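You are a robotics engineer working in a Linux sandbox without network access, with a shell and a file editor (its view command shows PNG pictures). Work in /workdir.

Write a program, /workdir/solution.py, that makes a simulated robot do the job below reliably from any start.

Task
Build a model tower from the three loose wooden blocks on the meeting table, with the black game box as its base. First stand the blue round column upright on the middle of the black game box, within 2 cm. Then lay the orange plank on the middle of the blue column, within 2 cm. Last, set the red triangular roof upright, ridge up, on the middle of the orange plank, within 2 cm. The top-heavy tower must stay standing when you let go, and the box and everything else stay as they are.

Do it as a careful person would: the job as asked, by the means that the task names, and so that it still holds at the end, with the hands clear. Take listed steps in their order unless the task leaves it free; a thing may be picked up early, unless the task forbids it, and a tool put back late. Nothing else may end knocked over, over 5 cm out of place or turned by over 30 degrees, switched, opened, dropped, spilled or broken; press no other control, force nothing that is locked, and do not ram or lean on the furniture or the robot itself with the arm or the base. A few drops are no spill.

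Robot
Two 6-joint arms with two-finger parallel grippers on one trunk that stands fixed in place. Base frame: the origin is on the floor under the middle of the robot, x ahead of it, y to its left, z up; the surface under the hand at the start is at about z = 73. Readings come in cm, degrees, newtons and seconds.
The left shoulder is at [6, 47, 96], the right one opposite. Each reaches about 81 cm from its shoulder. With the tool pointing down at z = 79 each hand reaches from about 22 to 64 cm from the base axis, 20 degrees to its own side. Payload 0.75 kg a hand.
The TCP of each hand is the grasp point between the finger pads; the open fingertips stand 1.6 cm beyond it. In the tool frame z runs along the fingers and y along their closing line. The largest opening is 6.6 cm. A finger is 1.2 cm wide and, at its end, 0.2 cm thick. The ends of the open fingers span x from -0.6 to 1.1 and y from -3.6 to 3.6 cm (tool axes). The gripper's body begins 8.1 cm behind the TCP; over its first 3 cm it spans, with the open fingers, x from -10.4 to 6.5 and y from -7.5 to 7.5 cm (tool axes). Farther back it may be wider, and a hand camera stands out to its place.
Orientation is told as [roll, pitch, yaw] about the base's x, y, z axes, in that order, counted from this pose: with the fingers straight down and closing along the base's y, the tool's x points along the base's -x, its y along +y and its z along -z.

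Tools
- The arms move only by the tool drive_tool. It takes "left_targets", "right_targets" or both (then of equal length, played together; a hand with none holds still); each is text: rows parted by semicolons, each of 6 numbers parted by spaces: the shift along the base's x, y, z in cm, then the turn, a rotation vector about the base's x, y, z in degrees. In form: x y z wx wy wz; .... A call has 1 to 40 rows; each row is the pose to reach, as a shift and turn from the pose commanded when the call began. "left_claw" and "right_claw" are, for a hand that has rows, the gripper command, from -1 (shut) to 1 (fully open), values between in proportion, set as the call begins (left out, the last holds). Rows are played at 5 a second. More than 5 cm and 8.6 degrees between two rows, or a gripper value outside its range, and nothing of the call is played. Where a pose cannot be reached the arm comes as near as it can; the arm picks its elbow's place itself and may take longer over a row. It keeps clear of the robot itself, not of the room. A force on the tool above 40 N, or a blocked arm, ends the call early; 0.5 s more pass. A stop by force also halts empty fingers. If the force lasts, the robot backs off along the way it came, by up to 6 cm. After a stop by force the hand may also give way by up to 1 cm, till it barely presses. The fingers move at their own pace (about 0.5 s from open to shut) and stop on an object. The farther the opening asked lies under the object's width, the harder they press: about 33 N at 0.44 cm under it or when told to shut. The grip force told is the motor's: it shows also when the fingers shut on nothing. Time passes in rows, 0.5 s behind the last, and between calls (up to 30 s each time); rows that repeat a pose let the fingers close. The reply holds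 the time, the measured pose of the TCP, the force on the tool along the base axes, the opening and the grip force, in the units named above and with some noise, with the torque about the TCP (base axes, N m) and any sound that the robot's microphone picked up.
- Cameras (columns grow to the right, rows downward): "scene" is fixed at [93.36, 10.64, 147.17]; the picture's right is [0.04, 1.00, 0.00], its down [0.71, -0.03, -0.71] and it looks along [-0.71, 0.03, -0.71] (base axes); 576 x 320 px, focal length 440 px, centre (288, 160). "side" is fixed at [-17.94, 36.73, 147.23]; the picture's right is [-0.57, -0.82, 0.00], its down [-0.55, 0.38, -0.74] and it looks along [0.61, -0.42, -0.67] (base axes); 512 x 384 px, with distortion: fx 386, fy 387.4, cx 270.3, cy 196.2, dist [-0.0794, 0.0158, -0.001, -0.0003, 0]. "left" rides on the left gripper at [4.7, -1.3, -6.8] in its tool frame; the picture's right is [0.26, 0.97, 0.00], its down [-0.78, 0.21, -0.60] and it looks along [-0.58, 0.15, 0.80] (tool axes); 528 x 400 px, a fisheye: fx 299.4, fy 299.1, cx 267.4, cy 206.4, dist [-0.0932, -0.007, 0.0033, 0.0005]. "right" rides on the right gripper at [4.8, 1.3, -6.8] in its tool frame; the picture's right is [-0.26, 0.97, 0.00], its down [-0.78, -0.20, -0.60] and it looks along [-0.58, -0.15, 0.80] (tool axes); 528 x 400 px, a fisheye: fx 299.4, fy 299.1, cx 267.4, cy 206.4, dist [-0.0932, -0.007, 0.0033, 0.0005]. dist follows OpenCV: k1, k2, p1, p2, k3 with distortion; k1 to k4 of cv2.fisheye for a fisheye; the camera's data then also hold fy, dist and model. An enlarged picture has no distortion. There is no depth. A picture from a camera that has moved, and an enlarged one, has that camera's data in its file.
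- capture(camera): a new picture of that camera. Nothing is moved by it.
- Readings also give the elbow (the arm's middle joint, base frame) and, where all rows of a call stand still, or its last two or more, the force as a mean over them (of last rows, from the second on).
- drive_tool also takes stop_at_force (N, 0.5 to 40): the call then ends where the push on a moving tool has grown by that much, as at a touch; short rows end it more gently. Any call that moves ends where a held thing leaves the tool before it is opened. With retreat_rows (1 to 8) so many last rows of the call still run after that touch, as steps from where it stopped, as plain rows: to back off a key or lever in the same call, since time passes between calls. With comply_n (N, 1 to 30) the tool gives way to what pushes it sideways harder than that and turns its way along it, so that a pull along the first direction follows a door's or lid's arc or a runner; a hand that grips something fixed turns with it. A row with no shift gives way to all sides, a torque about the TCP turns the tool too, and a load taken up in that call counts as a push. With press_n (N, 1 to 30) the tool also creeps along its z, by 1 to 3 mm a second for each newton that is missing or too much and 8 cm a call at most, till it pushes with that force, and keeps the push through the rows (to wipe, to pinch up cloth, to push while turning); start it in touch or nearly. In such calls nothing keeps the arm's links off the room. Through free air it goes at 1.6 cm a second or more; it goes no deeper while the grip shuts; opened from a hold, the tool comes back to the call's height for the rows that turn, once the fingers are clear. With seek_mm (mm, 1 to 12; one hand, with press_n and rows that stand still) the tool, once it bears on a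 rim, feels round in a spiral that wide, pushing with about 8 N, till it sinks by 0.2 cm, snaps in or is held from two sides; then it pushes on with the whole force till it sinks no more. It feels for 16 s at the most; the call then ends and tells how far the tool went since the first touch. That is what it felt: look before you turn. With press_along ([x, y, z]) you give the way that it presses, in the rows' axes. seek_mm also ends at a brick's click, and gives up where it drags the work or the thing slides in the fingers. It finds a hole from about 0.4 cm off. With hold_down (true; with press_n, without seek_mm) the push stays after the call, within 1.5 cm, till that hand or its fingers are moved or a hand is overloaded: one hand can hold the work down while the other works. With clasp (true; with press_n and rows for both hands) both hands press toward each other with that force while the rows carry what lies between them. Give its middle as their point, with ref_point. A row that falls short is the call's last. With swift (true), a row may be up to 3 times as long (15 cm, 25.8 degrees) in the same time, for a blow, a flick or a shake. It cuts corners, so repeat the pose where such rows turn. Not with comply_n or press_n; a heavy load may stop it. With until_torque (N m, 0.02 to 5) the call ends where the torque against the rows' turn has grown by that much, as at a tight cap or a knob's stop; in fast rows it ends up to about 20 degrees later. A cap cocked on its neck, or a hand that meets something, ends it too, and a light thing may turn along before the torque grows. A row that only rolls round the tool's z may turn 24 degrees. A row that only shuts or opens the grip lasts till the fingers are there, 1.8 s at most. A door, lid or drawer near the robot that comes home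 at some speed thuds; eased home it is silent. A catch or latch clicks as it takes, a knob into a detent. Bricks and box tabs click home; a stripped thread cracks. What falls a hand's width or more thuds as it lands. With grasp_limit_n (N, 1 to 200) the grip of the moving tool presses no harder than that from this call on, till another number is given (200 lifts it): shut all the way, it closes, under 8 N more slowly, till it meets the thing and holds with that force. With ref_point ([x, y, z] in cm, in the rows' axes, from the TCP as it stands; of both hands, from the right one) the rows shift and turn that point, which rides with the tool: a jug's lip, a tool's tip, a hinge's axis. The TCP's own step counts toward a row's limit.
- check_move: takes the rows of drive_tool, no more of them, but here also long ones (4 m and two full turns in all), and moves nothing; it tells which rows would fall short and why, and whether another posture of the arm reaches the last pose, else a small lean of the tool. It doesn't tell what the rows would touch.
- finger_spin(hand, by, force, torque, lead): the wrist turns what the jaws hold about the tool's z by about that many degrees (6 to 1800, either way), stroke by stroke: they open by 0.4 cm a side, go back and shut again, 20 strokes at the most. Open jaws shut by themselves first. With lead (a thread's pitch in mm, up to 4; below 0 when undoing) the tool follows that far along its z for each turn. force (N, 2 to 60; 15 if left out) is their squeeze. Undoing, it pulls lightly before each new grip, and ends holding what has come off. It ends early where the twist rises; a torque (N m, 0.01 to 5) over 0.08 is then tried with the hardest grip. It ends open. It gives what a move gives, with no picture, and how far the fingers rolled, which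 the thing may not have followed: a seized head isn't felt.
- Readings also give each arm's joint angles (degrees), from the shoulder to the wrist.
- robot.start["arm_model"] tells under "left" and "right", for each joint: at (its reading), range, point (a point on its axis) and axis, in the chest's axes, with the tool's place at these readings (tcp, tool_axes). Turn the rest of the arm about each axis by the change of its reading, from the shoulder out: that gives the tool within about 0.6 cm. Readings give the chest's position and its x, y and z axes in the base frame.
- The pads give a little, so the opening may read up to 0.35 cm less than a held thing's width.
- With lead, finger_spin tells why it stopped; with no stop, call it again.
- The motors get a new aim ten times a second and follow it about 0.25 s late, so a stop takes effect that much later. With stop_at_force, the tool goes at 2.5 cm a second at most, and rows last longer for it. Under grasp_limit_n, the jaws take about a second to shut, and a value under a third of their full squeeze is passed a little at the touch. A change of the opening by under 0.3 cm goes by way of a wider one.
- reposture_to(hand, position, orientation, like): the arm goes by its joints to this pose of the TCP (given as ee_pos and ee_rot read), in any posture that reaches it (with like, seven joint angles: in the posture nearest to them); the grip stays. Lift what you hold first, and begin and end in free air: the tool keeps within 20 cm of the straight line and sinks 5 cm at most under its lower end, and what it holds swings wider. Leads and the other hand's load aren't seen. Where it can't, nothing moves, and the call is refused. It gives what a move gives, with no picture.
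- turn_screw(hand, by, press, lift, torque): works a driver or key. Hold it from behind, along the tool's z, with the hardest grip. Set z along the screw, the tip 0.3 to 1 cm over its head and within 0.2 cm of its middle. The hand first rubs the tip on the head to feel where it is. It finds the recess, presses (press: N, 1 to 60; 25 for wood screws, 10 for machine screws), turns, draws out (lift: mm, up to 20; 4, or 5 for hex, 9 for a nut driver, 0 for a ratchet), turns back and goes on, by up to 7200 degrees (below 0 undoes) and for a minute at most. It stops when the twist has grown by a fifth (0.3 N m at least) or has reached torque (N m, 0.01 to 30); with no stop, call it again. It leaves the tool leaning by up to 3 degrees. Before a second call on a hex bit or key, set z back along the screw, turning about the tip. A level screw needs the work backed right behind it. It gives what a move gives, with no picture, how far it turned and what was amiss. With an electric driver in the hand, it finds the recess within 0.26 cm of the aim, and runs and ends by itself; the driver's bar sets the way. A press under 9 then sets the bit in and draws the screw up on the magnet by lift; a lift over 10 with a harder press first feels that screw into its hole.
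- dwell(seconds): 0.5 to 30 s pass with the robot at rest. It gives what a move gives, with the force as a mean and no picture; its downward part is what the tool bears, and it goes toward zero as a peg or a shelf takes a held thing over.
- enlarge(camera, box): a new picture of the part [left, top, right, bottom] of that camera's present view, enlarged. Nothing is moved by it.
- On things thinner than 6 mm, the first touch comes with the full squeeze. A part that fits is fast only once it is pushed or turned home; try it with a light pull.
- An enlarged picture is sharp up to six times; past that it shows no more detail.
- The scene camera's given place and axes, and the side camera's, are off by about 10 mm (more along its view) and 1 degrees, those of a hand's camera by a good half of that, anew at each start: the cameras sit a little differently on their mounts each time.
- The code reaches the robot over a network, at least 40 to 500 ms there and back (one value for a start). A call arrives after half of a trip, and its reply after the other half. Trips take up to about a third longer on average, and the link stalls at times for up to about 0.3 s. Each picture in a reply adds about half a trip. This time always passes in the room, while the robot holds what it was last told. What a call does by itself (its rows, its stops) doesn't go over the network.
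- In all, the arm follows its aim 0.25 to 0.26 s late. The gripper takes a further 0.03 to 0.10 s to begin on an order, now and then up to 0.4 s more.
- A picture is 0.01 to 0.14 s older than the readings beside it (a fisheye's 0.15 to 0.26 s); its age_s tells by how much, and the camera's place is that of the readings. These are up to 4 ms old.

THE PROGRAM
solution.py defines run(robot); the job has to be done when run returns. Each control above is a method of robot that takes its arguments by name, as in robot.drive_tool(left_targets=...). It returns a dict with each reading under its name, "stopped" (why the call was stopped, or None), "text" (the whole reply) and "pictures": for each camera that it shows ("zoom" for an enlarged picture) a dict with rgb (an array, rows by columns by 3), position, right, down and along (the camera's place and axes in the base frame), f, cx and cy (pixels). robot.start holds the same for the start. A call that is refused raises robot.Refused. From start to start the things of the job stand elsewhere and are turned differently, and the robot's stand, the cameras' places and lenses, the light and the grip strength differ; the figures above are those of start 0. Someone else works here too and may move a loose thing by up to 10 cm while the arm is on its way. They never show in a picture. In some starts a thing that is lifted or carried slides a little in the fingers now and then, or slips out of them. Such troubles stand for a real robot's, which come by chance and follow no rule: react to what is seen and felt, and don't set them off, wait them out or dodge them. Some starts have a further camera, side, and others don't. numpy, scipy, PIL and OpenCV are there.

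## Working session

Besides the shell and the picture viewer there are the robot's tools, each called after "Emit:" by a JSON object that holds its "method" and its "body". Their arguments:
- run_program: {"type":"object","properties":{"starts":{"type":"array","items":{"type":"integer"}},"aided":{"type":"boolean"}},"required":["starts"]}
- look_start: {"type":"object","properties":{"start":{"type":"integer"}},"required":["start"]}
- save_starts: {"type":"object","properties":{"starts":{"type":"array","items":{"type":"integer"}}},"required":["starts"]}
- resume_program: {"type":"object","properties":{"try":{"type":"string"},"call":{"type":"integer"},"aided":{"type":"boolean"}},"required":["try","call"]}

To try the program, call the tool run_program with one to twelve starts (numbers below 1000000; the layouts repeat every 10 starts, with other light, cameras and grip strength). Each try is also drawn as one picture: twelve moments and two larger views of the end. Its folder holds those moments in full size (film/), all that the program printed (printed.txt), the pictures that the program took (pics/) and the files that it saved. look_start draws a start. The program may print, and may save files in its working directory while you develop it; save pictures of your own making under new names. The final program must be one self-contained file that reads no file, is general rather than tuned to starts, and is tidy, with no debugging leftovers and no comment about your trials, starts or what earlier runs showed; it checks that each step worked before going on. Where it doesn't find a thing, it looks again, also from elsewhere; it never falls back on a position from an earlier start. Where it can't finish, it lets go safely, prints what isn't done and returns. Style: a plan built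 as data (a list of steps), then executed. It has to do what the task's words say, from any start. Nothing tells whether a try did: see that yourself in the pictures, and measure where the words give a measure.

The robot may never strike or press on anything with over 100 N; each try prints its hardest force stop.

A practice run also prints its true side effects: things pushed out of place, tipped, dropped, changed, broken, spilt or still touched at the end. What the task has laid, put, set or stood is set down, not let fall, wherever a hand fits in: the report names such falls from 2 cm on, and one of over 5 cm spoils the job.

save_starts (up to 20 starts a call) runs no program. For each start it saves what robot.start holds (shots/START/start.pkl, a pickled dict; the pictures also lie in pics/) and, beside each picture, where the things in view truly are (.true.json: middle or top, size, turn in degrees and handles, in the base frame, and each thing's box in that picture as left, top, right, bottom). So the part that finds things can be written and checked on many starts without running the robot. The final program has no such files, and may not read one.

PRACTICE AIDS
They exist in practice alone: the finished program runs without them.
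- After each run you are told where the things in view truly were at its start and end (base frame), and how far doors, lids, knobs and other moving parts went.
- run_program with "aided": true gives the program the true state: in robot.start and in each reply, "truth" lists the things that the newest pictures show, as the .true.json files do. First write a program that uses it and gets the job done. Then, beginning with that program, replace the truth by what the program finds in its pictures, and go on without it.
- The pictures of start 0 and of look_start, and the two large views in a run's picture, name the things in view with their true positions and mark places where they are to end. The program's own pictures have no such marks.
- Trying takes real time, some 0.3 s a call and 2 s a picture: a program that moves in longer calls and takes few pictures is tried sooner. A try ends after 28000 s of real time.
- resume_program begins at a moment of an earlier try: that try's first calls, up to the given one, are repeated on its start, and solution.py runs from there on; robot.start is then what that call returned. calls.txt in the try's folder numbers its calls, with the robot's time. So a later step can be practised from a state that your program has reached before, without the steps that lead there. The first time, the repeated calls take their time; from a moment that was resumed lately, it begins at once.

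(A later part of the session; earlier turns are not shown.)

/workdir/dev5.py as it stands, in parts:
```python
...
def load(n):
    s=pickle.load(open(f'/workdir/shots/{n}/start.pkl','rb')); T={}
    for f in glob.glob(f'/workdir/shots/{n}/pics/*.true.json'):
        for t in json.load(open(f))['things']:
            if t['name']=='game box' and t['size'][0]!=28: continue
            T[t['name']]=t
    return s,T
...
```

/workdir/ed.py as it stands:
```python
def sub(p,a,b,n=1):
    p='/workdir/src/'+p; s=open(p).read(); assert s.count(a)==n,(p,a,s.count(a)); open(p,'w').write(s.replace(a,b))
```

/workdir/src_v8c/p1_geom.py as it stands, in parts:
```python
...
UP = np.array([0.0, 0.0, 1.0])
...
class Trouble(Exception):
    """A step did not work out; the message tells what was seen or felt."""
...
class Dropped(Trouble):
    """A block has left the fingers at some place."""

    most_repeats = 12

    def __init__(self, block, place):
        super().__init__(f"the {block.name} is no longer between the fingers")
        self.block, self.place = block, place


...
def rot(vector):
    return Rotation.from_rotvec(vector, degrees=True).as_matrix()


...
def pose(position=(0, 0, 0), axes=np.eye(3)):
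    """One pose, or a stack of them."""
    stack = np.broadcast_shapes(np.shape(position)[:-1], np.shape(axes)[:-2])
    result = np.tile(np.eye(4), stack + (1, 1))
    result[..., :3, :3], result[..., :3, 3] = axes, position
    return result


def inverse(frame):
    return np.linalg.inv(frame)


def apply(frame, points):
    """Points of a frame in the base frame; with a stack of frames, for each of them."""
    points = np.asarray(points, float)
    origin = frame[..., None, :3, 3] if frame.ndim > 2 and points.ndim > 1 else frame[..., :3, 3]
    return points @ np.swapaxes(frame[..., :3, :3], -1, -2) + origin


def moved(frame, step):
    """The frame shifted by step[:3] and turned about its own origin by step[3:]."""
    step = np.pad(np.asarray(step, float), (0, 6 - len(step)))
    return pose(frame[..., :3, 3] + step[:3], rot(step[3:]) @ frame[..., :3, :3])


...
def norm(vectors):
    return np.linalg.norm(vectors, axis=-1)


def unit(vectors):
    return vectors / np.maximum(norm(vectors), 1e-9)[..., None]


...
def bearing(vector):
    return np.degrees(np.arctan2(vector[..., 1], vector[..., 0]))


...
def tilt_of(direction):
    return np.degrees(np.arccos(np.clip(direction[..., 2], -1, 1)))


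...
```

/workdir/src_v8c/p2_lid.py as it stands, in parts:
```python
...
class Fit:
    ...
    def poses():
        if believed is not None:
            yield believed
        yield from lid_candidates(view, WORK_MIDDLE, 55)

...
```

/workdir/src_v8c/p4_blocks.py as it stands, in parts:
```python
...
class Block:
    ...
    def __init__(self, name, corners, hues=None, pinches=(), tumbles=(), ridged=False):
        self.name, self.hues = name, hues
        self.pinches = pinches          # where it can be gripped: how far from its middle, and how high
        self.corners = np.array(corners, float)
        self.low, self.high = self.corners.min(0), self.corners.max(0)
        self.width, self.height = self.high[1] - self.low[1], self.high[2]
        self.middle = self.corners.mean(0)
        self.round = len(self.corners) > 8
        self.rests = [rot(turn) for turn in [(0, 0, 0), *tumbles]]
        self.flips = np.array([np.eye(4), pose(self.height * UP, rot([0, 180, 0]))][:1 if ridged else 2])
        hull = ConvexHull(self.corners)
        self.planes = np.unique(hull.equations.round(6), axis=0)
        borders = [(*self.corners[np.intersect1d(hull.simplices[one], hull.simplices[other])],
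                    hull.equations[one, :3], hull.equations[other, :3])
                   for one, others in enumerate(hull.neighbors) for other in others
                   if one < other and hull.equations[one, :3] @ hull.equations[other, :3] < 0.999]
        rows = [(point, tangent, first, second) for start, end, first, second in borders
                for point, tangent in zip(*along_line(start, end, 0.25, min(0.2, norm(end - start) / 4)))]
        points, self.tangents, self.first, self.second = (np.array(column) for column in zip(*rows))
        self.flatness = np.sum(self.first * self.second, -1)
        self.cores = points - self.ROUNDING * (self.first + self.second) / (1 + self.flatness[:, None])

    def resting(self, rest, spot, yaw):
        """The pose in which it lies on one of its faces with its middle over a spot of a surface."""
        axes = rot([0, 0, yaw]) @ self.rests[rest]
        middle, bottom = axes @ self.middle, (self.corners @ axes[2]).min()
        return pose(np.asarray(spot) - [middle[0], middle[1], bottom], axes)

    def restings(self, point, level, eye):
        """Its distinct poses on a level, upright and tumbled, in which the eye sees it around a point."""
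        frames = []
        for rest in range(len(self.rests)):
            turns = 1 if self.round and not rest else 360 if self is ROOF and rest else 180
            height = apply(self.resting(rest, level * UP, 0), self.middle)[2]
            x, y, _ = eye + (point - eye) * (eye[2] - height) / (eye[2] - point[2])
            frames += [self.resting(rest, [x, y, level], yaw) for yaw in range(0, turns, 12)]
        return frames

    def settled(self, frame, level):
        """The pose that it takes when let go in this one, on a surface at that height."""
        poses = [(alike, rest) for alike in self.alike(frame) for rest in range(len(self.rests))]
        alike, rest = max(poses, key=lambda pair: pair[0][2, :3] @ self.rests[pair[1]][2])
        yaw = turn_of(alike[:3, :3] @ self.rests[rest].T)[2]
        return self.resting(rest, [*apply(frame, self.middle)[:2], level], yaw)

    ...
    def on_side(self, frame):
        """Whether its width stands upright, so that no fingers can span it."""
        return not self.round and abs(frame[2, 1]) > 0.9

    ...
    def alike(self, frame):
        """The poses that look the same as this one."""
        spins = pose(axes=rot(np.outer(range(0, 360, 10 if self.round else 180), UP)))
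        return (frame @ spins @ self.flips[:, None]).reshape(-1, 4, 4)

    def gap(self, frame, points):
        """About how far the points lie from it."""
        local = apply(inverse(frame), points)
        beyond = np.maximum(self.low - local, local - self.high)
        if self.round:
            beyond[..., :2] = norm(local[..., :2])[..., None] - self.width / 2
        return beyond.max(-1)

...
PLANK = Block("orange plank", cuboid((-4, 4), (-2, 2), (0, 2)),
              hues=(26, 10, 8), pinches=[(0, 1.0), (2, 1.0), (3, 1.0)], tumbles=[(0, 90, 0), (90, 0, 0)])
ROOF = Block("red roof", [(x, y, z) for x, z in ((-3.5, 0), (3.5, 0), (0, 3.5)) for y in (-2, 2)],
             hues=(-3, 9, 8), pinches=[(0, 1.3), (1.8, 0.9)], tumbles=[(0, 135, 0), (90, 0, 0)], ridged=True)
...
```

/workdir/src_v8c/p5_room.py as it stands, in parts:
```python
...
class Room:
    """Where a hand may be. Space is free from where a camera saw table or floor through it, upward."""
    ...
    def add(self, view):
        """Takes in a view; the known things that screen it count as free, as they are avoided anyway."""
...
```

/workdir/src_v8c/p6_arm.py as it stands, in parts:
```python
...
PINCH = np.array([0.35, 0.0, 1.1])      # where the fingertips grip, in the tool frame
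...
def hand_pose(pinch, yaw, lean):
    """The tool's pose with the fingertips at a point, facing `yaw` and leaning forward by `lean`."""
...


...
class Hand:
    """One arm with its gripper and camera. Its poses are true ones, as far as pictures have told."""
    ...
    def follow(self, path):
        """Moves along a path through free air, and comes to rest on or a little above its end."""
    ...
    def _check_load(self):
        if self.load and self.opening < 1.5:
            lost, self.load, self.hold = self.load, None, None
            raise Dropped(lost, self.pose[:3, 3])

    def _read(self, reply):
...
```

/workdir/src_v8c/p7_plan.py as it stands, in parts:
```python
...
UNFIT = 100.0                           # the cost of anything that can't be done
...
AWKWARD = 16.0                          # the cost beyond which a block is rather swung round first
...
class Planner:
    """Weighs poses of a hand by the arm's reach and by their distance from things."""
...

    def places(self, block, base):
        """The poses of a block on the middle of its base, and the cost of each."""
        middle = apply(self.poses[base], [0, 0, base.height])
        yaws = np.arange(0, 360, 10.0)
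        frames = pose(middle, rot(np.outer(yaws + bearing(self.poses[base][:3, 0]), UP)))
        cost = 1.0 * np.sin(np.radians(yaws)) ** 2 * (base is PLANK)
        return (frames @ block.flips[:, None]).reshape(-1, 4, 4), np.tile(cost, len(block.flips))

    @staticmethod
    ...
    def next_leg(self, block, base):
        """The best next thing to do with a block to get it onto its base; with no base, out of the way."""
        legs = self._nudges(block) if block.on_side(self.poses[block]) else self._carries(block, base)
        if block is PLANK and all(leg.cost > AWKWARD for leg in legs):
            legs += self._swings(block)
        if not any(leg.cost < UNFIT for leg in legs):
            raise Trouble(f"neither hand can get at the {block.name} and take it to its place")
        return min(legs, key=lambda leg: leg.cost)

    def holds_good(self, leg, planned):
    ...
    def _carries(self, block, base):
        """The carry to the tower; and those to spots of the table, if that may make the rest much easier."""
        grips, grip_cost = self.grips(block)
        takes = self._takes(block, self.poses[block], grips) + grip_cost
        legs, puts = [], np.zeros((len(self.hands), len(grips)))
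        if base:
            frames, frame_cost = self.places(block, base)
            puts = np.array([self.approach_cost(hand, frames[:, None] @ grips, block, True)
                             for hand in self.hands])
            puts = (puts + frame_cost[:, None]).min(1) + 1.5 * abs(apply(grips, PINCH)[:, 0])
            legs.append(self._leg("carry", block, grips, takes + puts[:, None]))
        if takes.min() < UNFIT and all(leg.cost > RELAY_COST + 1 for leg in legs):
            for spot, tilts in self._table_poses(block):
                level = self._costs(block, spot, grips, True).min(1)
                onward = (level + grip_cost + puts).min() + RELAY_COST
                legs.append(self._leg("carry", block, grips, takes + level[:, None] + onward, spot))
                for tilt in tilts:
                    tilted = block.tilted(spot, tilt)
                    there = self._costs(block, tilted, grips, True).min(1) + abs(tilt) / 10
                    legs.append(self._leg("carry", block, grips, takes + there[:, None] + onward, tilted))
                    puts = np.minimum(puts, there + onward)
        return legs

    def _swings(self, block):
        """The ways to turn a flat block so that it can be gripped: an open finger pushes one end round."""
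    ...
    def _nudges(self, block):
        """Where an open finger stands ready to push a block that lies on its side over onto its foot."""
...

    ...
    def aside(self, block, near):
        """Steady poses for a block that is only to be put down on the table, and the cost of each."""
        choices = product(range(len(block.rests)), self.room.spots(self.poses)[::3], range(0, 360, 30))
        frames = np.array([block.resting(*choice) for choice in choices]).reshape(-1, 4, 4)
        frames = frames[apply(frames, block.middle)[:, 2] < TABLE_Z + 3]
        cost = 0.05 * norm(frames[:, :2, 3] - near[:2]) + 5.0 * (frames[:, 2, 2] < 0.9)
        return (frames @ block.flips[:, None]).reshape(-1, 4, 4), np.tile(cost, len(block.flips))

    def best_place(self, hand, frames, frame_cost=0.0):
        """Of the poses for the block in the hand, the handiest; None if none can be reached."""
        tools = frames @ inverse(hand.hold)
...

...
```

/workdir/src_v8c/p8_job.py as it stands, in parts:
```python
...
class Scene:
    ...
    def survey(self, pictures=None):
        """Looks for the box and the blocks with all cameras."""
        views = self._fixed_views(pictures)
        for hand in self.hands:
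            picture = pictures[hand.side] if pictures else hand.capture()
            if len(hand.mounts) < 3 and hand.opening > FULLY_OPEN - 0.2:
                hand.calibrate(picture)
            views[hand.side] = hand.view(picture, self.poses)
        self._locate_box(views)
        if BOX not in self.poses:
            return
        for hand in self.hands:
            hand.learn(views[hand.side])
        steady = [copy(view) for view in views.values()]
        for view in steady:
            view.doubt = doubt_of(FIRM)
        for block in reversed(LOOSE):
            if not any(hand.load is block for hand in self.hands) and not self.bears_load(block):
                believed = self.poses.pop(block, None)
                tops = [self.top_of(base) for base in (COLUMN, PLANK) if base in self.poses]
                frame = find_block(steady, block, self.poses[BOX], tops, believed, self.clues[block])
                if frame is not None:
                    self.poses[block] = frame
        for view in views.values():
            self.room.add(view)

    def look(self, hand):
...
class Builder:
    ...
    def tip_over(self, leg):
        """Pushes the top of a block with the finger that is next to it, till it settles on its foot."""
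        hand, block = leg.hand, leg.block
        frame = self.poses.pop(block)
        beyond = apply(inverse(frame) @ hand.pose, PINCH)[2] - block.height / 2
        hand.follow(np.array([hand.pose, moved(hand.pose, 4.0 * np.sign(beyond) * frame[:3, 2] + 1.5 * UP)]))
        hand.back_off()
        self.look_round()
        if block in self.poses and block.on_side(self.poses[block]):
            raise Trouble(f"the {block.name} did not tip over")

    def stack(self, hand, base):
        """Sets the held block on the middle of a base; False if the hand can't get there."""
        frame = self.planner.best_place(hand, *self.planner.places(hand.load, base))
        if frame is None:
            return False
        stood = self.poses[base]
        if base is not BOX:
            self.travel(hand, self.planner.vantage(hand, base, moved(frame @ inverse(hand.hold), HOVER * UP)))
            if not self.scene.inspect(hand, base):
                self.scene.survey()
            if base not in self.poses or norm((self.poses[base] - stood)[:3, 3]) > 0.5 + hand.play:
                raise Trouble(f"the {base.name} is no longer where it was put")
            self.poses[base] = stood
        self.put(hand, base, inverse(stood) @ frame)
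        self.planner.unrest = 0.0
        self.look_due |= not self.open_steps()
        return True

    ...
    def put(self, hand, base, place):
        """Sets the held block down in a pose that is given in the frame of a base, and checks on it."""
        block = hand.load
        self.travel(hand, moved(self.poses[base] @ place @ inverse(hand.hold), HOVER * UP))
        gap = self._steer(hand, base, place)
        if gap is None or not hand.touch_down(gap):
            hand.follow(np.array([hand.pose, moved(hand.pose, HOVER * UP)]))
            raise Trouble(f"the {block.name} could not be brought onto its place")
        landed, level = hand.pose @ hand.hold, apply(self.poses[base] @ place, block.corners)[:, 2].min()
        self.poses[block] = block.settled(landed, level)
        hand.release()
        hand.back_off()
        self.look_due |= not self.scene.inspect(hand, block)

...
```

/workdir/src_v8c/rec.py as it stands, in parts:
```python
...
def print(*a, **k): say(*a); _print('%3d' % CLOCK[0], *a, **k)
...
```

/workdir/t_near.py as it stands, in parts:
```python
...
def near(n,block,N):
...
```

```bash
cd /workdir && cat ed.py && cat t_cmp.py && cat t_sl.py && cat src/exp_resume.py && grep -n "flips\|last_place\|\.alike(" src/p*.py src/rec.py
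```

```text
def sub(p,a,b,n=1):
    p='/workdir/src/'+p; s=open(p).read(); assert s.count(a)==n,(p,a,s.count(a)); open(p,'w').write(s.replace(a,b))
import sys,glob,pickle,time,numpy as np
def load_ver(d):
    ns={'__name__':'v'+d}; import types; m=types.ModuleType('v'+d); sys.modules['v'+d]=m
    exec(compile(''.join(open(f).read() for f in sorted(glob.glob(d+'/p[0-9]*.py'))),d,'exec'),m.__dict__); return m
rooms={}
for f in sorted(glob.glob('rooms[0-9]*.pkl')): rooms.update(pickle.load(open(f,'rb')))
class FR:
    def __init__(s,st): s.start=st
def plan(m,n):
    s=pickle.load(open(f'shots/{n}/start.pkl','rb')); R=m.Room(); R.free,R.taken,R.wood,R.danger,P=rooms[n]
    NB={b.name:b for b in (m.COLUMN,m.PLANK,m.ROOF,m.BOX,m.PLATE)}; P={NB[k]:v for k,v in P.items()}
    hands=[m.Hand(FR(s),h) for h in('left','right')]
    for h in hands: h.reading=m.hand_pose([25,38*h.sign,101],-55*h.sign,0)
    pl=m.Planner(hands,P,R); out=[]
    for b,base in((m.COLUMN,m.BOX),(m.PLANK,m.COLUMN),(m.ROOF,m.PLANK)):
        for i in range(3):
            leg=pl.next_leg(b,base); h=leg.hand; tool=P[b]@leg.grip
            if leg.deed!='carry': out.append(leg.deed); P[b]=leg.spot; continue
            r=pl.route(h,tool@m.STAND_OFF); h.reading=tool; h.load=b; h.hold=m.inverse(leg.grip); del P[b]
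            f=pl.best_place(h,*pl.places(b,base)) if leg.spot is None else pl.best_place(h,b.alike(leg.spot))
            put=f@leg.grip; r2=pl.route(h,m.moved(put,m.HOVER*m.UP))
            pin=m.apply(leg.grip,m.PINCH)
            out.append(f'{h.side[0]}{leg.cost:.1f} s{0 if b.round else m.wrap(m.bearing(leg.grip[:3,1])-90,180):.0f} a{abs(pin[0]):.0f} y{pin[1]:.1f} h{m.apply(tool,m.PINCH)[2]-73:.1f} l{m.tilt_of(-tool[:3,2]):.0f} Y{m.bearing(put[:3,1]):.0f} z{r[:,2,3].max():.0f},{r2[:,2,3].max():.0f}'+('' if leg.spot is None else ' relay'))
            P[b]=b.settled(f,m.apply(f,b.corners)[:,2].min()); h.load=None; h.reading=put@m.STAND_OFF
            if leg.spot is None: break
    return out
A,B=load_ver('src_v7'),load_ver('src')
for n in map(int,sys.argv[1:]):
    a,b=plan(A,n),plan(B,n); print(n,' | '.join(a),flush=True)
    if a!=b: print(' >',' | '.join(b),flush=True)
from dev import *
import glob
rooms={}
for f in sorted(glob.glob('rooms[0-9]*.pkl')): rooms.update(pickle.load(open(f,'rb')))
def desc(h,t):
    st,an,_=posture(h.shoulder,t); yaw=bearing(t[:3,1])-90; lean=np.degrees(np.arcsin(t[:3,2]@rot([0,0,yaw])[:,0]))
    w=apply(t,WRIST)-h.shoulder; j2=78.7-np.degrees(np.arcsin(w[2]/norm(w))+np.arccos(min(1,norm(w)/60.6)))
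    return f'{apply(t,PINCH)} yaw {wrap(yaw):.0f} lean {lean:.0f} d {st:.1f} j2 {j2:.0f} q {np.round(an)}'
def setup(n):
    s,T=load(n); R=Room(); R.free,R.taken,R.wood,R.danger,P=rooms[n]; P={NB[k]:v for k,v in P.items()}
    hands=[Hand(FakeRobot(s),h) for h in('left','right')]
    for h in hands: h.reading=hand_pose([25,38*h.sign,101],-55*h.sign,0)
    return Planner(hands,P,R),P
if __name__=='__main__':
    pl,P=setup(106); P[COLUMN]=pl.places(COLUMN,BOX)[0][0]; P[PLANK]=PLANK.resting(0,[67.9,9.4,73],55)
    print(P[BOX][:3,3]); h=pl.hands[0]
    for l in sorted(pl._carries(PLANK,COLUMN),key=lambda l:l.cost)[:2]: print('carry',l.cost,desc(l.hand,P[PLANK]@l.grip))
    for l in sorted(pl._slides(PLANK),key=lambda l:l.cost)[:8]: print('slide %.1f'%l.cost,(l.spot-P[PLANK])[:2,3],desc(l.hand,P[PLANK]@l.grip))
    for yaw in (0,-10,-20,-30,-40):
        for lean in (40,47,53):
            t=hand_pose([67.9,9.4,77.5],yaw,lean)[None]
            fingers=apply(t,FINGER_BODY); body=apply(t,HAND_BODY)
            print(desc(h,t[0]),'cost',pl.cost(h,t,PLANK),pl.cost(h,t@STAND_OFF,PLANK),'gap',pl._gap(body,PLANK),'danger',pl.room.danger_at(body).max().round(2),pl.room.danger_at(posture(h.shoulder,t)[2]).max().round(2))

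# ================================================================ practice: begin in the middle of an earlier try
def resumed(robot):
    robot.drive_tool(left_targets='0 0 0 0 0 0;0 0 0 0 0 0;0 0 0 0 0 0;0 0 0 0 0 0', left_claw=1)
    start = dict(robot.dwell(seconds=0.5)); start['pictures'] = {}
    for name in ('scene', 'side', 'left', 'right'):
        try: start['pictures'][name] = robot.capture(camera=name)['pictures'][name]
        except Exception as e: say('no camera', name)
    robot.start = start
    _plain(robot)
_plain = _run; _run = resumed
_dr = Hand._drive
def dr(h, rows, claw=None):
    r0 = h.reading
    try: _dr(h, rows, claw)
    finally: say('       drive', len(rows), np.asarray(rows[-1]), 'went', step_between(r0, h.reading), 'lead', h.lead, LOG[-1][3].get(h.side + '_ft_force'), LOG[-1][3].get(h.side + '_joint angles'))
Hand._drive = dr
src/p4_blocks.py:17:        self.flips = np.array([np.eye(4), pose(self.height * UP, rot([0, 180, 0]))][:1 if ridged else 2])
src/p4_blocks.py:48:        poses = [(alike, rest) for alike in self.alike(frame) for rest in range(len(self.rests))]
src/p4_blocks.py:68:        return (frame @ spins @ self.flips[:, None]).reshape(-1, 4, 4)
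src/p4_blocks.py:241:        self.last_place = None
src/p4_blocks.py:246:        far = self.last_place is not None and norm((frame[:3, 3] - self.last_place)[:2]) > 20
src/p7_plan.py:84:        return (frames @ block.flips[:, None]).reshape(-1, 4, 4), np.tile(cost, len(block.flips))
src/p7_plan.py:171:        tools = block.alike(frame)[:, None] @ grips
src/p7_plan.py:177:        squared = block.alike(frame)[:, None] @ pose(pivots, rot(np.outer(skews, UP))) @ pose(-pivots)
src/p7_plan.py:184:        grip = block.alike(np.eye(4))[source] @ grips[choice]
src/p7_plan.py:209:        return (frames @ block.flips[:, None]).reshape(-1, 4, 4), np.tile(cost, len(block.flips))
src/p8_job.py:72:        self.poses[block], self.clues[block].last_place = sighting.pose, sighting.pose[:3, 3]
src/p8_job.py:202:                    self.scene.clues[trouble.block].last_place = trouble.place
src/p8_job.py:296:            self.put_on_table(hand, block.alike(leg.spot))
```

```bash
cd /workdir && cat > /tmp/e.py <<'EOF'
from ed import sub
sub('p1_geom.py', '''    """A block has left the fingers at some place."""

    most_repeats = 12

    def __init__(self, block, place):
        super().__init__(f"the {block.name} is no longer between the fingers")
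        self.block, self.place = block, place
''', '''    """A block has left the fingers, in which it would have had this pose."""

    most_repeats = 12

    def __init__(self, block, frame):
        super().__init__(f"the {block.name} is no longer between the fingers")
        self.block, self.frame = block, frame
''')
sub('p4_blocks.py', '''        self.name, self.hues = name, hues
''', '''        self.name, self.hues, self.ridged = name, hues, ridged
''')
sub('p4_blocks.py', '''        self.flips = np.array([np.eye(4), pose(self.height * UP, rot([0, 180, 0]))][:1 if ridged else 2])
''', '')
sub('p4_blocks.py', "360 if self is ROOF and rest else 180", "360 if self.ridged and rest else 180")
sub('p4_blocks.py', '''        """The poses that look the same as this one."""
        spins = pose(axes=rot(np.outer(range(0, 360, 10 if self.round else 180), UP)))
        return (frame @ spins @ self.flips[:, None]).reshape(-1, 4, 4)
''', '''        """The poses that look the same as this one, with the same end as the top."""
        return frame @ pose(axes=rot(np.outer(range(0, 360, 10 if self.round else 180), UP)))

    def twins(self, frame):
        """This pose; and if it has tumbled so that either end may be its top, the other one as well."""
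        if self.ridged or frame[2, 2] > 0.5:
            return [frame]
        return [frame, frame @ pose(self.height * UP, rot([0, 180, 0]))]
''')
sub('p4_blocks.py', '''        self.last_place = None
        self.decoys = []                # places where it seemed to be, but wasn't

    def trust(self, frame):
        """How much a sighting in this pose counts."""
        far = self.last_place is not None and norm((frame[:3, 3] - self.last_place)[:2]) > 20
        return 0.3 ** (far + sum(norm(frame[:3, 3] - decoy) < 3 for decoy in self.decoys))
''', '''        self.last_pose = None
        self.decoys = []                # places where it seemed to be, but wasn't

    def fell(self, frame):
        """Notes the pose in which it was missed; it has left the hand a little way before."""
        way = (frame - self.last_pose)[:3, 3] * [1, 1, 0]
        self.last_pose = moved(frame, -min(2.5, norm(way)) * unit(way))

    def trust(self, frame):
        """How much a sighting in this pose counts."""
        far = self.last_pose is not None and self._distance(frame) > 20
        return 0.3 ** (far + sum(norm(frame[:3, 3] - decoy) < 3 for decoy in self.decoys))

    def likeliest(self, twins):
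        """The pose with the true top: a block falls the way that it leans, or else away from its foot."""
        if self.last_pose is None:
            return twins[0]
        return min(twins, key=lambda frame: self._distance(frame) - 5 * frame[:3, 2] @ self.last_pose[:3, 2])

    def _distance(self, frame):
        return norm((frame - self.last_pose)[:2, 3])
''')
sub('p6_arm.py', '''            lost, self.load, self.hold = self.load, None, None
            raise Dropped(lost, self.pose[:3, 3])
''', '''            lost, frame = self.load, self.pose @ self.hold
            self.load = self.hold = None
            raise Dropped(lost, frame)
''')
sub('p7_plan.py', '''        cost = 1.0 * np.sin(np.radians(yaws)) ** 2 * (base is PLANK)
        return (frames @ block.flips[:, None]).reshape(-1, 4, 4), np.tile(cost, len(block.flips))
''', '''        return frames, np.sin(np.radians(yaws)) ** 2 * (base is PLANK)
''')
sub('p7_plan.py', '''    def places(self, block, base):
        """The poses of a block on the middle of its base, and the cost of each."""
''', '''    def places(self, base):
        """The poses for a block on the middle of a base, and the cost of each."""
''')
sub('p7_plan.py', "self.places(block, base)", "self.places(base)")
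sub('p8_job.py', "self.planner.places(hand.load, base)", "self.planner.places(base)")
sub('p7_plan.py', '''        cost = 0.05 * norm(frames[:, :2, 3] - near[:2]) + 5.0 * (frames[:, 2, 2] < 0.9)
        return (frames @ block.flips[:, None]).reshape(-1, 4, 4), np.tile(cost, len(block.flips))
''', '''        return frames, 0.05 * norm(frames[:, :2, 3] - near[:2]) + 5.0 * (frames[:, 2, 2] < 0.9)
''')
sub('p7_plan.py', '''        legs = self._nudges(block) if block.on_side(self.poses[block]) else self._carries(block, base)
        if block is PLANK and all(leg.cost > AWKWARD for leg in legs):
            legs += self._swings(block)
        if not any(leg.cost < UNFIT for leg in legs):
            raise Trouble(f"neither hand can get at the {block.name} and take it to its place")
        return min(legs, key=lambda leg: leg.cost)
''', '''        for frame in block.twins(self.poses[block]):
            self.poses[block] = frame
            legs = self._nudges(block) if block.on_side(frame) else self._carries(block, base)
            if block is PLANK and all(leg.cost > AWKWARD for leg in legs):
                legs += self._swings(block)
            if any(leg.cost < UNFIT for leg in legs):
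                return min(legs, key=lambda leg: leg.cost)
        raise Trouble(f"neither hand can get at the {block.name} and take it to its place")
''')
sub('p8_job.py', '''                    self.poses[block] = frame
        for view in views.values():
            self.room.add(view)
''', '''                    self.poses[block] = self.clues[block].likeliest(block.twins(frame))
        for view in views.values():
            self.room.add(view)
''')
sub('p8_job.py', '''        self.poses[block], self.clues[block].last_place = sighting.pose, sighting.pose[:3, 3]
''', '''        self.poses[block] = self.clues[block].last_pose = sighting.pose
''')
sub('p8_job.py', "self.scene.clues[trouble.block].last_place = trouble.place", "self.scene.clues[trouble.block].fell(trouble.frame)")
sub('p8_job.py', '''        self.poses[block] = block.settled(landed, level)
''', '''        self.poses[block] = self.scene.clues[block].last_pose = block.settled(landed, level)
''')
sub('p8_job.py', '''        beyond = apply(inverse(frame) @ hand.pose, PINCH)[2] - block.height / 2
        hand.follow(np.array([hand.pose, moved(hand.pose, 4.0 * np.sign(beyond) * frame[:3, 2] + 1.5 * UP)]))
''', '''        hand.follow(np.array([hand.pose, moved(hand.pose, 1.5 * UP - 4.0 * frame[:3, 2])]))
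''')
EOF
PYTHONPATH=. python /tmp/e.py && cat dev.py | head -40 && ./mk.sh && awk 'length>110' src/p*.py; cat src/rec.py
```

```text
import glob, pickle, json, sys, time
src=''.join(open(f).read() for f in sorted(glob.glob('/workdir/src/p[0-9]*.py')))
exec(compile(src,'/workdir/all_src.py','exec')); open('/workdir/all_src.py','w').write(src)
np.set_printoptions(precision=2,suppress=True,linewidth=200)
def load(n):
    s=pickle.load(open(f'/workdir/shots/{n}/start.pkl','rb')); T={}
    for f in glob.glob(f'/workdir/shots/{n}/pics/*.true.json'):
        for t in json.load(open(f))['things']:
            if t['name']=='game box' and t['size'][0]!=28: continue
            T[t['name']]=t
    return s,T
def true_lid(T):
    t=T['game box']; return pose([*t['centre'][:2],77],rot([0,0,t['yaw']]))
def grid(ims,nc,w,path='/workdir/view/a.png'):
    ims=[cv2.resize(np.clip(a,0,255).astype(np.uint8),(w,int(a.shape[0]*w/a.shape[1])),interpolation=cv2.INTER_AREA) for a in ims]
    h=max(a.shape[0] for a in ims)
    ims=[np.pad(a,((0,h-a.shape[0]),(0,0),(0,0))) for a in ims]
    while len(ims)%nc: ims.append(ims[0]*0)
    cv2.imwrite(path,np.vstack([np.hstack(ims[i:i+nc]) for i in range(0,len(ims),nc)])[...,::-1])
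BL={'toy column':COLUMN,'toy plank':PLANK,'toy roof':ROOF}
def true_block(t): return pose([*t['centre'][:2],t['foot_top_z'][0]],rot([0,0,t['yaw']]))
class FakeRobot:
    def __init__(s,st): s.start=st
NB={b.name:b for b in (*LOOSE,BOX,PLATE)}
def log_of(run): return pickle.load(open(glob.glob(f'/workdir/runs/{run}*/log.pkl')[0],'rb'))
def looks_of(run):
    """dict(call, picture, state, truth, inspect) for each look of a run"""
    out=[]; n=0; pics={}; tr=None
    for e in log_of(run):
        if e[0]=='call':
            n+=1
            if e[1]=='capture': pics.update(e[3]['pictures']); tr=e[3].get('truth')
        elif e[0]=='look': out.append(dict(call=n,pic=pics[e[1]['side']],st=e[1],truth=tr,inspect=None))
        elif e[0]=='inspect': out[-1]['inspect']=e[1:]
    return out
def view_of(L):
    st=L['st']; v=View(L['pic'],st['after'],st['doubt'],st['mount']); Fingers(st['opening']).cover(v); v.screens={NB[k]:p for k,p in st['poses'].items()}
    if st['load'] and st['hold2'] is not None: v.held=NB[st['load']],st['hold2']
    return v
def draw(view,shapes,label='',k=2,gamma=.7):
1927 solution.py


# ================================================================ development recorder
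import pickle, time, traceback, sys
np.set_printoptions(precision=2, suppress=True, linewidth=200)
LOG = []; TRUTH = {}; CLOCK = [0]; LAST = {}
NAMES = {'toy column': COLUMN, 'toy plank': PLANK, 'toy roof': ROOF, 'game box': BOX}
class Rec:
    def __init__(s, r): s._r = r; s.start = r.start; s.Refused = r.Refused
    def __getattr__(s, k):
        f = getattr(s._r, k)
        def g(**a):
            rep = f(**a); CLOCK[0] += 1
            LOG.append(('call', k, a, rep if k == 'capture' else {n: v for n, v in rep.items() if n != 'pictures'}))
            if 'truth' in rep and k == 'capture':
                TRUTH.clear(); TRUTH.update({NAMES[t['name']]: t for t in rep['truth'] if t['name'] in NAMES and (t['name'] != 'game box' or t['size'][0] == 28)})
            if k != 'capture' and rep.get('pictures'): LAST['pics'] = LAST.get('pics', 0) + 1
            if k == 'drive_tool' and (rep.get('sound') or 'heard' in rep['text']): say('   sound', rep.get('sound'), [l for l in rep['text'].split('\n') if 'heard' in l])
            return rep
        return g
DBG = []
def say(*a): DBG.append(' '.join(map(str, ('%3d' % CLOCK[0], *a))))
_print = print
def print(*a, **k): say(*a); _print('%3d' % CLOCK[0], *a, **k)
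def _desc(h, t):
    st, an, _ = posture(h.shoulder, t); yaw = bearing(t[:3, 1]) - 90; lean = np.degrees(np.arcsin(t[:3, 2] @ rot([0, 0, yaw])[:, 0]))
    return f'{apply(t, PINCH).round(1)} yaw {wrap(yaw):.0f} lean {lean:.0f} d {st:.1f} q {np.round(an)}'
def _cmp(sc, block, frame):
    if block not in TRUTH: return ''
    t = TRUTH[block]; c = apply(frame, (block.low + block.high) / 2)
    if BOX in TRUTH:
        b = TRUTH[BOX]; c = apply(pose([*b['centre'][:2], 77], rot([0, 0, b['yaw']])) @ inverse(sc.poses[BOX]), c)
    return f"err{'' if BOX in TRUTH else '(abs)'} {c - t['centre']} tilt {tilt_of(frame[:3, 2]):.1f}/{t['tilt']}"
def wrapm(cls, name, after):
    f = getattr(cls, name)
    def g(self, *a, **k):
        r = f(self, *a, **k); after(self, r, *a, **k); return r
    setattr(cls, name, g)
_fit = fit
def fit(view, shape, *a, **k):
    r = _fit(view, shape, *a, **k); LAST.setdefault(type(shape).__name__, []).append((r.found, r.sought)); return r
_sight = sight
def sight(*a):
    r = _sight(*a); LAST.setdefault('sight', []).append(r); return r
_look = Scene.look
def look(sc, hand):
    for k in ('Lid', 'Centred', 'sight', 'Block'): LAST[k] = []
    st = dict(side=hand.side, errors=(hand.errors.values, hand.errors.covariance), mount=hand.mount, load=hand.load and hand.load.name, hold=hand.hold, poses={b.name: p for b, p in sc.poses.items()})
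    try: r = _look(sc, hand)
    finally:
        st.update(reading=hand.reading, opening=hand.opening, after=hand.pose, doubt=hand.doubt, hold2=hand.hold); LOG.append(('look', st))
    e = hand.errors.step(hand.reading); roll = e[3:] @ hand.reading[:3, 2]
    say(f'   look {hand.side[0]} lid', ' '.join('%d/%d' % x for x in LAST['Lid'][:3]) + '.' * len(LAST['Lid'][3:]), f'roll {roll:.1f} off {e[:3].round(1)} {(e[3:] - roll * hand.reading[:3, 2]).round(1)} sd {np.trace(hand.doubt[:2, :2]) ** .5:.2f}',
        f'load {[round(float(a / max(b, 1)), 2) for a, b in LAST["Centred"][:2]]} max {max(a / max(b, 1) for a, b in LAST["Centred"]):.2f} of {len(LAST["Centred"])} w {hand.opening:.2f} mid {apply(hand.hold, hand.load.middle)} ' + _cmp(sc, hand.load, hand.pose @ hand.hold) if hand.load else '')
    return r
Scene.look = look
def _insp(sc, r, hand, block):
    s = max(LAST['sight'], key=lambda s: s.credit); LOG.append(('inspect', block.name, s.pose, s.view.carrier, s.credit))
    say(f'     inspect {block.name} {r} credit {s.credit:.2f} shown {s.shown:.2f} pinch {apply(inverse(s.pose) @ hand.pose, PINCH)}', _cmp(sc, block, s.pose))
wrapm(Scene, 'inspect', _insp)
wrapm(Scene, 'survey', lambda sc, r, *a: (LOG.append(('survey', {b.name: p for b, p in sc.poses.items()}, sc.cameras, [(h.pose, h.mount, h.opening) for h in sc.hands])), say('survey', {b.name[-6:]: (p[:3, 3].round(1).tolist(), round(bearing(p[:3, 0])), round(tilt_of(p[:3, 2]))) for b, p in sc.poses.items() if b is not PLATE}, 'cpu', round(time.process_time()))))
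wrapm(Planner, 'next_leg', lambda pl, leg, *a: say(f'LEG {leg.deed} {leg.block.name} {leg.hand.side} cost {leg.cost:.1f} along {abs(apply(leg.grip, PINCH)[0]):.0f} skew {0 if leg.block.round else wrap(bearing(leg.grip[:3, 1]) - 90, 180):.0f}', _desc(leg.hand, pl.poses[leg.block] @ leg.grip), '' if leg.spot is None else f'RELAY {leg.spot[:2, 3]}'))
wrapm(Planner, 'best_place', lambda pl, f, hand, *a: say('  place', None if f is None else _desc(hand, f @ inverse(hand.hold))))
wrapm(Planner, 'vantage', lambda pl, f, hand, base, tool: say('  vantage', (f - tool)[:3, 3]))
wrapm(Planner, 'route', lambda pl, p, hand, goal: (LOG.append(('route', hand.side, p)), say(f'  route {hand.side[0]} worst {pl.cost(hand, p[3:-2]).max():.1f} top {apply(p, PINCH)[:, 2].max():.0f}')))
wrapm(Hand, 'ease', lambda h, r, goal, *a, **k: say('     eased, miss', step_between(h.pose, goal).round(2)))
wrapm(Hand, 'shut', lambda h, r: say('   shut', h.opening))
_td = Hand.touch_down
def td(h, gap, *a):
    p = h.pose; r = _td(h, gap, *a); say(f'   touch_down {r} gap {gap:.2f} moved', step_between(p, h.pose)); return r
Hand.touch_down = td
wrapm(Builder, 'put', lambda b, r, *a: say('  PUT', [round(float(b.scene.offset(s.block, s.base)), 2) for s in PLAN]))
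_run = run
def run(robot):
    LOG.append(('start', robot.start))
    try: _run(Rec(robot))
    except Exception: traceback.print_exc(file=sys.stdout)
    finally:
        say('cpu', round(time.process_time()), 'extra pics', LAST.get('pics'))
        pickle.dump(LOG, open('log.pkl', 'wb')); open('dbg.txt', 'w').write('\n'.join(DBG) + '\n')
```

```bash
cd /workdir && sed -i "s/f=pl.best_place(h,\*pl.places(b,base))/f=pl.best_place(h,*(pl.places(b,base) if hasattr(b,'flips') else pl.places(base)))/; s/load_ver('src_v7')/load_ver('src_v8c')/" t_cmp.py && nproc && (for a in "0 1 2" "3 4 5" "6 7" "8 9"; do python t_cmp.py $a > /tmp/cmp_${a// /_}.txt 2>&1 & done; wait; cat /tmp/cmp_*.txt); cat t_tumble.py | head -40
```

```text
2
0 l0.2 s0 a0 y0.0 h2.6 l22 Y18 z102,85 | l1.1 s0 a0 y0.0 h1.1 l22 Y58 z88,88 | r3.0 s0 a0 y0.0 h1.4 l22 Y-72 z102,90
1 r0.9 s0 a0 y0.0 h2.7 l37 Y105 z102,85 | l5.4 s0 a0 y0.0 h1.2 l37 Y45 z102,88 | r3.5 s0 a0 y0.0 h1.4 l22 Y-75 z86,90
2 r4.0 s0 a0 y0.0 h3.4 l37 Y163 z102,85 | l8.6 s-12 a0 y-0.1 h1.1 l22 Y-12 z102,79 relay | r0.3 s0 a0 y0.0 h1.1 l15 Y173 z87,88 | r0.4 s0 a0 y0.0 h1.4 l15 Y-7 z92,90
3 l0.7 s0 a0 y0.0 h2.3 l30 Y50 z102,84 | l4.8 s-22 a0 y-0.2 h1.2 l30 Y48 z87,88 | l1.9 s0 a0 y0.0 h1.5 l37 Y60 z90,91
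 > l0.7 s0 a0 y0.0 h2.7 l30 Y50 z102,85 | l4.8 s-22 a0 y-0.2 h1.2 l30 Y48 z87,88 | l1.9 s0 a0 y0.0 h1.5 l37 Y60 z90,91
4 r1.2 s0 a0 y0.0 h2.7 l37 Y-167 z102,85 | r1.2 s0 a0 y0.0 h1.2 l38 Y73 z88,88 | r1.1 s0 a0 y-0.0 h1.4 l22 Y73 z94,91
5 l0.0 s0 a0 y0.0 h2.5 l0 Y88 z102,85 | l1.0 s0 a0 y0.0 h1.1 l22 Y68 z89,88 | r3.4 s0 a0 y0.0 h1.4 l22 Y-62 z102,90
6 l1.6 s0 a0 y0.0 h2.3 l37 Y44 z102,84 | l6.9 s-32 a0 y-0.3 h1.2 l38 Y42 z86,88 | r1.7 s0 a0 y0.0 h1.5 l30 Y-86 z102,90
 > l1.6 s0 a0 y0.0 h2.7 l37 Y44 z102,85 | l6.9 s-32 a0 y-0.3 h1.2 l38 Y42 z86,88 | r1.7 s0 a0 y0.0 h1.5 l30 Y-86 z102,90
7 l0.6 s0 a0 y-0.0 h2.3 l30 Y-96 z102,84 | l0.8 s0 a0 y0.0 h1.1 l22 Y54 z88,88 | l5.9 s-32 a0 y0.3 h1.5 l37 Y42 z91,91
 > l0.6 s0 a0 y0.0 h2.7 l30 Y-96 z102,84 | l0.8 s0 a0 y0.0 h1.1 l22 Y54 z88,88 | l5.9 s-32 a0 y0.3 h1.5 l37 Y42 z91,91
8 r1.6 s0 a0 y0.0 h2.7 l30 Y162 z102,85 | r5.2 s0 a0 y0.0 h1.2 l45 Y52 z90,88 | r1.1 s0 a0 y-0.0 h1.4 l23 Y52 z93,91
9 l1.1 s0 a0 y0.0 h2.7 l38 Y46 z102,85 | l3.7 s0 a0 y0.0 h1.2 l30 Y36 z86,88 | r0.2 s0 a0 y0.0 h1.4 l15 Y36 z102,90
from t_plan import *
rng=np.random.default_rng(int(sys.argv[1]))
steps=((COLUMN,BOX),(PLANK,COLUMN),(ROOF,PLANK))
for n in map(int,sys.argv[1:]):
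    for i,(b,base) in enumerate(steps):
        for rest in ([1] if b is ROOF else [1] if n%3==0 else []):
            pl,P=setup(n)
            for b2,base2 in steps[:i]: P[b2]=pl.places(b2,base2)[0][rng.integers(36)]
            for _ in range(100):
                spot=P[b][:3,3]+np.r_[rng.uniform(-4,4,2),0]
                f=b.resting(rest,spot,rng.uniform(0,360))
                if all(o.gap(g,apply(f,b.corners)).min()>.5 for o,g in P.items() if o is not b): break
            P[b]=f; y=bearing(f[:3,1])-90
            print(n,b.name[-6:],rest,spot[:2].round(),round(y),'boxgap %.1f'%BOX.gap(P[BOX],apply(f,b.corners)).min(),build(pl,P,b,base,True),flush=True)
```

```bash
cd /workdir && diff -rq src src_v8c; cat > t_tumble.py <<'EOF'
import sys,glob,pickle,time,numpy as np,types
def load_ver(d):
    m=types.ModuleType('v'+d); sys.modules['v'+d]=m
    exec(compile(''.join(open(f).read() for f in sorted(glob.glob(d+'/p[0-9]*.py'))),d,'exec'),m.__dict__); return m
rooms={}
for f in sorted(glob.glob('rooms[0-9]*.pkl')): rooms.update(pickle.load(open(f,'rb')))
class FR:
    def __init__(s,st): s.start=st
def plan(m,n,i,rest,seed):
    rng=np.random.default_rng(seed)
    s=pickle.load(open(f'shots/{n}/start.pkl','rb')); R=m.Room(); R.free,R.taken,R.wood,R.danger,P=rooms[n]
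    NB={b.name:b for b in (m.COLUMN,m.PLANK,m.ROOF,m.BOX,m.PLATE)}; P={NB[k]:v for k,v in P.items()}
    hands=[m.Hand(FR(s),h) for h in('left','right')]
    for h in hands: h.reading=m.hand_pose([25,38*h.sign,101],-55*h.sign,0)
    pl=m.Planner(hands,P,R); out=[]
    places=lambda b,base: pl.places(b,base) if hasattr(b,'flips') else pl.places(base)
    steps=((m.COLUMN,m.BOX),(m.PLANK,m.COLUMN),(m.ROOF,m.PLANK))
    for b2,base2 in steps[:i]: P[b2]=places(b2,base2)[0][rng.integers(36)]
    b,base=steps[i]
    for _ in range(100):
        spot=P[b][:3,3]+np.r_[rng.uniform(-6,6,2),0]
        f=b.resting(rest,spot,rng.uniform(0,360))
        if all(o.gap(g,m.apply(f,b.corners)).min()>.5 for o,g in P.items() if o is not b): break
    P[b]=f; head=f'{n} {b.name[-6:]} r{rest} {spot[:2].round()} top {m.bearing(f[:3,2]):.0f}'
    for k in range(5):
        before=P[b]
        try: leg=pl.next_leg(b,base)
        except m.Trouble as t: out.append('NONE'); break
        if P[b] is not before: out.append('OTHER END')
        h=leg.hand; tool=P[b]@leg.grip
        if leg.deed=='tip over':
            out.append(f'tip {h.side[0]}{leg.cost:.1f}'); fr=P[b]; P[b]=b.resting(0,[*(m.apply(fr,b.middle)-2.5*fr[:3,2])[:2],73],m.bearing(fr[:3,0])); continue
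        if leg.deed!='carry': out.append(leg.deed); P[b]=leg.spot; continue
        h.reading=tool; h.load=b; h.hold=m.inverse(leg.grip); del P[b]
        f=pl.best_place(h,*places(b,base)) if leg.spot is None else pl.best_place(h,b.alike(leg.spot))
        if f is None: out.append('NOPLACE'); break
        put=f@leg.grip
        out.append(f'{h.side[0]}{leg.cost:.1f} l{m.tilt_of(-tool[:3,2]):.0f}>{m.tilt_of(-put[:3,2]):.0f}'+('' if leg.spot is None else f' relay t{m.tilt_of(f[:3,2]):.0f}'))
        P[b]=b.settled(f,m.apply(f,b.corners)[:,2].min()); h.load=None; h.reading=put@m.STAND_OFF
        if leg.spot is None: break
    else: out.append('LOOP')
    return head,out
A,B=load_ver('src_v8c'),load_ver('src')
for n in map(int,sys.argv[1:]):
    for i,rest,seed in ((0,1,1),(0,1,2),(0,1,3),(1,1,4),(1,2,5)):
        (head,a),(_,b)=plan(A,n,i,rest,seed+10*n),plan(B,n,i,rest,seed+10*n); print(head,'::',' | '.join(a),flush=True)
        if a!=b: print('          >',' | '.join(b),flush=True)
EOF
(timeout 550 python t_tumble.py 0 1 2 3 4 > /tmp/tu_a.txt 2>&1 & timeout 550 python t_tumble.py 5 6 7 8 9 > /tmp/tu_b.txt 2>&1; wait); cat /tmp/tu_a.txt /tmp/tu_b.txt
```

```text
Files src/p1_geom.py and src_v8c/p1_geom.py differ
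Files src/p4_blocks.py and src_v8c/p4_blocks.py differ
Files src/p6_arm.py and src_v8c/p6_arm.py differ
Files src/p7_plan.py and src_v8c/p7_plan.py differ
Files src/p8_job.py and src_v8c/p8_job.py differ
0 column r1 [43. 30.] top 52 :: l2.3 l38>53
          > l7.0 l0>10 relay t90 | l2.1 l45>45
0 column r1 [40. 22.] top -67 :: l3.6 l39>52
          > l6.4 l15>15 relay t90 | l2.2 l45>45
0 column r1 [38. 21.] top -72 :: l3.5 l39>52
          > l6.2 l15>15 relay t90 | l2.1 l45>45
0  plank r1 [50. 23.] top 29 :: l2.1 l38>52
          > l5.8 l0>0 relay t90 | l1.6 l45>45
0  plank r2 [54. 18.] top 13 :: tip l0.0 | l0.5 l23>23
1 column r1 [39.  7.] top -143 :: l2.5 l38>53
1 column r1 [41. 13.] top 68 :: l2.5 l38>53
1 column r1 [48. 11.] top -68 :: l9.4 l18>15 relay t90 | l2.5 l38>53
          > l9.5 l18>15 relay t90 | l2.4 l38>53
1  plank r1 [51. 20.] top -50 :: l4.4 l38>52
          > l5.6 l0>0 relay t90 | r1.6 l45>45
1  plank r2 [57. 15.] top -74 :: tip l0.5 | l3.2 l45>45
2 column r1 [56.  6.] top -104 :: l10.2 l25>22 relay t90 | r2.5 l38>52
          > l10.7 l31>31 relay t90 | r2.6 l37>53
2 column r1 [54.  4.] top -4 :: l12.7 l25>25 relay t90 | r2.6 l37>53
2 column r1 [55.  6.] top 46 :: NONE
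2  plank r1 [54. 14.] top -178 :: l3.5 l38>53
2  plank r2 [49. 10.] top 42 :: tip l0.0 | l5.0 l8>8 relay t0 | r0.3 l15>15
3 column r1 [48. 29.] top -118 :: l3.1 l52>38
          > l3.3 l52>38
3 column r1 [39. 35.] top 136 :: l2.1 l38>53
          > l6.2 l8>8 relay t90 | l2.1 l37>53
3 column r1 [43. 35.] top -33 :: l2.7 l39>52
3  plank r1 [64. 16.] top -126 :: NONE
3  plank r2 [59. 24.] top -109 :: tip l0.0 | l4.0 l30>30
          > tip l0.9 | l4.0 l30>30
4 column r1 [51. 10.] top 45 :: r6.9 l53>37
          > l11.8 l10>0 relay t90 | r7.4 l37>53
4 column r1 [49.  6.] top -51 :: l8.0 l39>52 relay t180 | r0.0 l15>15
          > l11.7 l23>23 relay t90 | r7.4 l37>53
4 column r1 [48.  1.] top 7 :: r3.5 l46>45
          > l12.2 l25>22 relay t90 | r7.4 l37>53
4  plank r1 [ 63. -23.] top -11 :: r1.7 l38>52
          > r11.4 l30>30 relay t90 | l6.1 l0>0 relay t90 | r1.9 l37>53
4  plank r2 [ 67. -19.] top -158 :: NONE
5 column r1 [47. 20.] top 92 :: l6.6 l15>18 relay t90 | l2.3 l38>52
          > l7.2 l8>12 relay t90 | l2.3 l37>53
5 column r1 [43. 23.] top -173 :: l9.2 l30>30 relay t90 | l2.6 l37>53
5 column r1 [47. 18.] top -120 :: l8.4 l18>15 relay t90 | l2.3 l37>53
5  plank r1 [55. 13.] top -152 :: l2.1 l38>53
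5  plank r2 [59. 14.] top -7 :: tip l5.2 | l2.8 l15>15
6 column r1 [49. 25.] top -118 :: l3.0 l39>53
6 column r1 [52. 25.] top -79 :: l6.8 l18>15 relay t90 | l2.3 l37>53
6 column r1 [51. 28.] top 71 :: l3.3 l45>45
          > l14.2 l23>23 relay t90 | r3.1 l39>53
6  plank r1 [64. 13.] top 115 :: l4.5 l37>52
          > l4.7 l38>53
6  plank r2 [64. 17.] top -8 :: NONE
7 column r1 [52. 30.] top 16 :: l2.9 l38>53
          > l7.0 l18>18 relay t90 | r2.2 l38>53
7 column r1 [54. 27.] top 83 :: l4.1 l39>52
          > l7.3 l12>12 relay t90 | l2.3 l37>53
7 column r1 [50. 31.] top 97 :: l2.9 l46>45
          > l6.5 l8>8 relay t90 | l2.0 l37>53
7  plank r1 [43. 36.] top -119 :: l1.4 l45>45
7  plank r2 [38. 36.] top 156 :: tip l0.1 | l0.9 l30>30
8 column r1 [46.  5.] top -179 :: l8.0 l12>7 relay t90 | r2.3 l46>45
          > l8.2 l12>7 relay t90 | r2.3 l46>45
8 column r1 [51. 10.] top 78 :: l6.5 l38>53
8 column r1 [50.  5.] top 134 :: l7.6 l39>53
8  plank r1 [ 72. -12.] top -42 :: NONE
8  plank r2 [ 67. -15.] top 82 :: tip r3.0 | r3.7 l37>38
9 column r1 [37. 31.] top -65 :: l3.2 l39>53
9 column r1 [41. 21.] top 126 :: l6.1 l8>8 relay t90 | r2.1 l38>52
          > l6.3 l8>8 relay t90 | l2.2 l37>53
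9 column r1 [46. 26.] top 165 :: l12.3 l25>22 relay t90 | l2.2 l38>53
9  plank r1 [51. 17.] top 16 :: l1.6 l45>45
          > l5.8 l15>15 relay t90 | l1.3 l45>45
9  plank r2 [52. 11.] top 47 :: tip l0.0 | l4.7 l30>30
```

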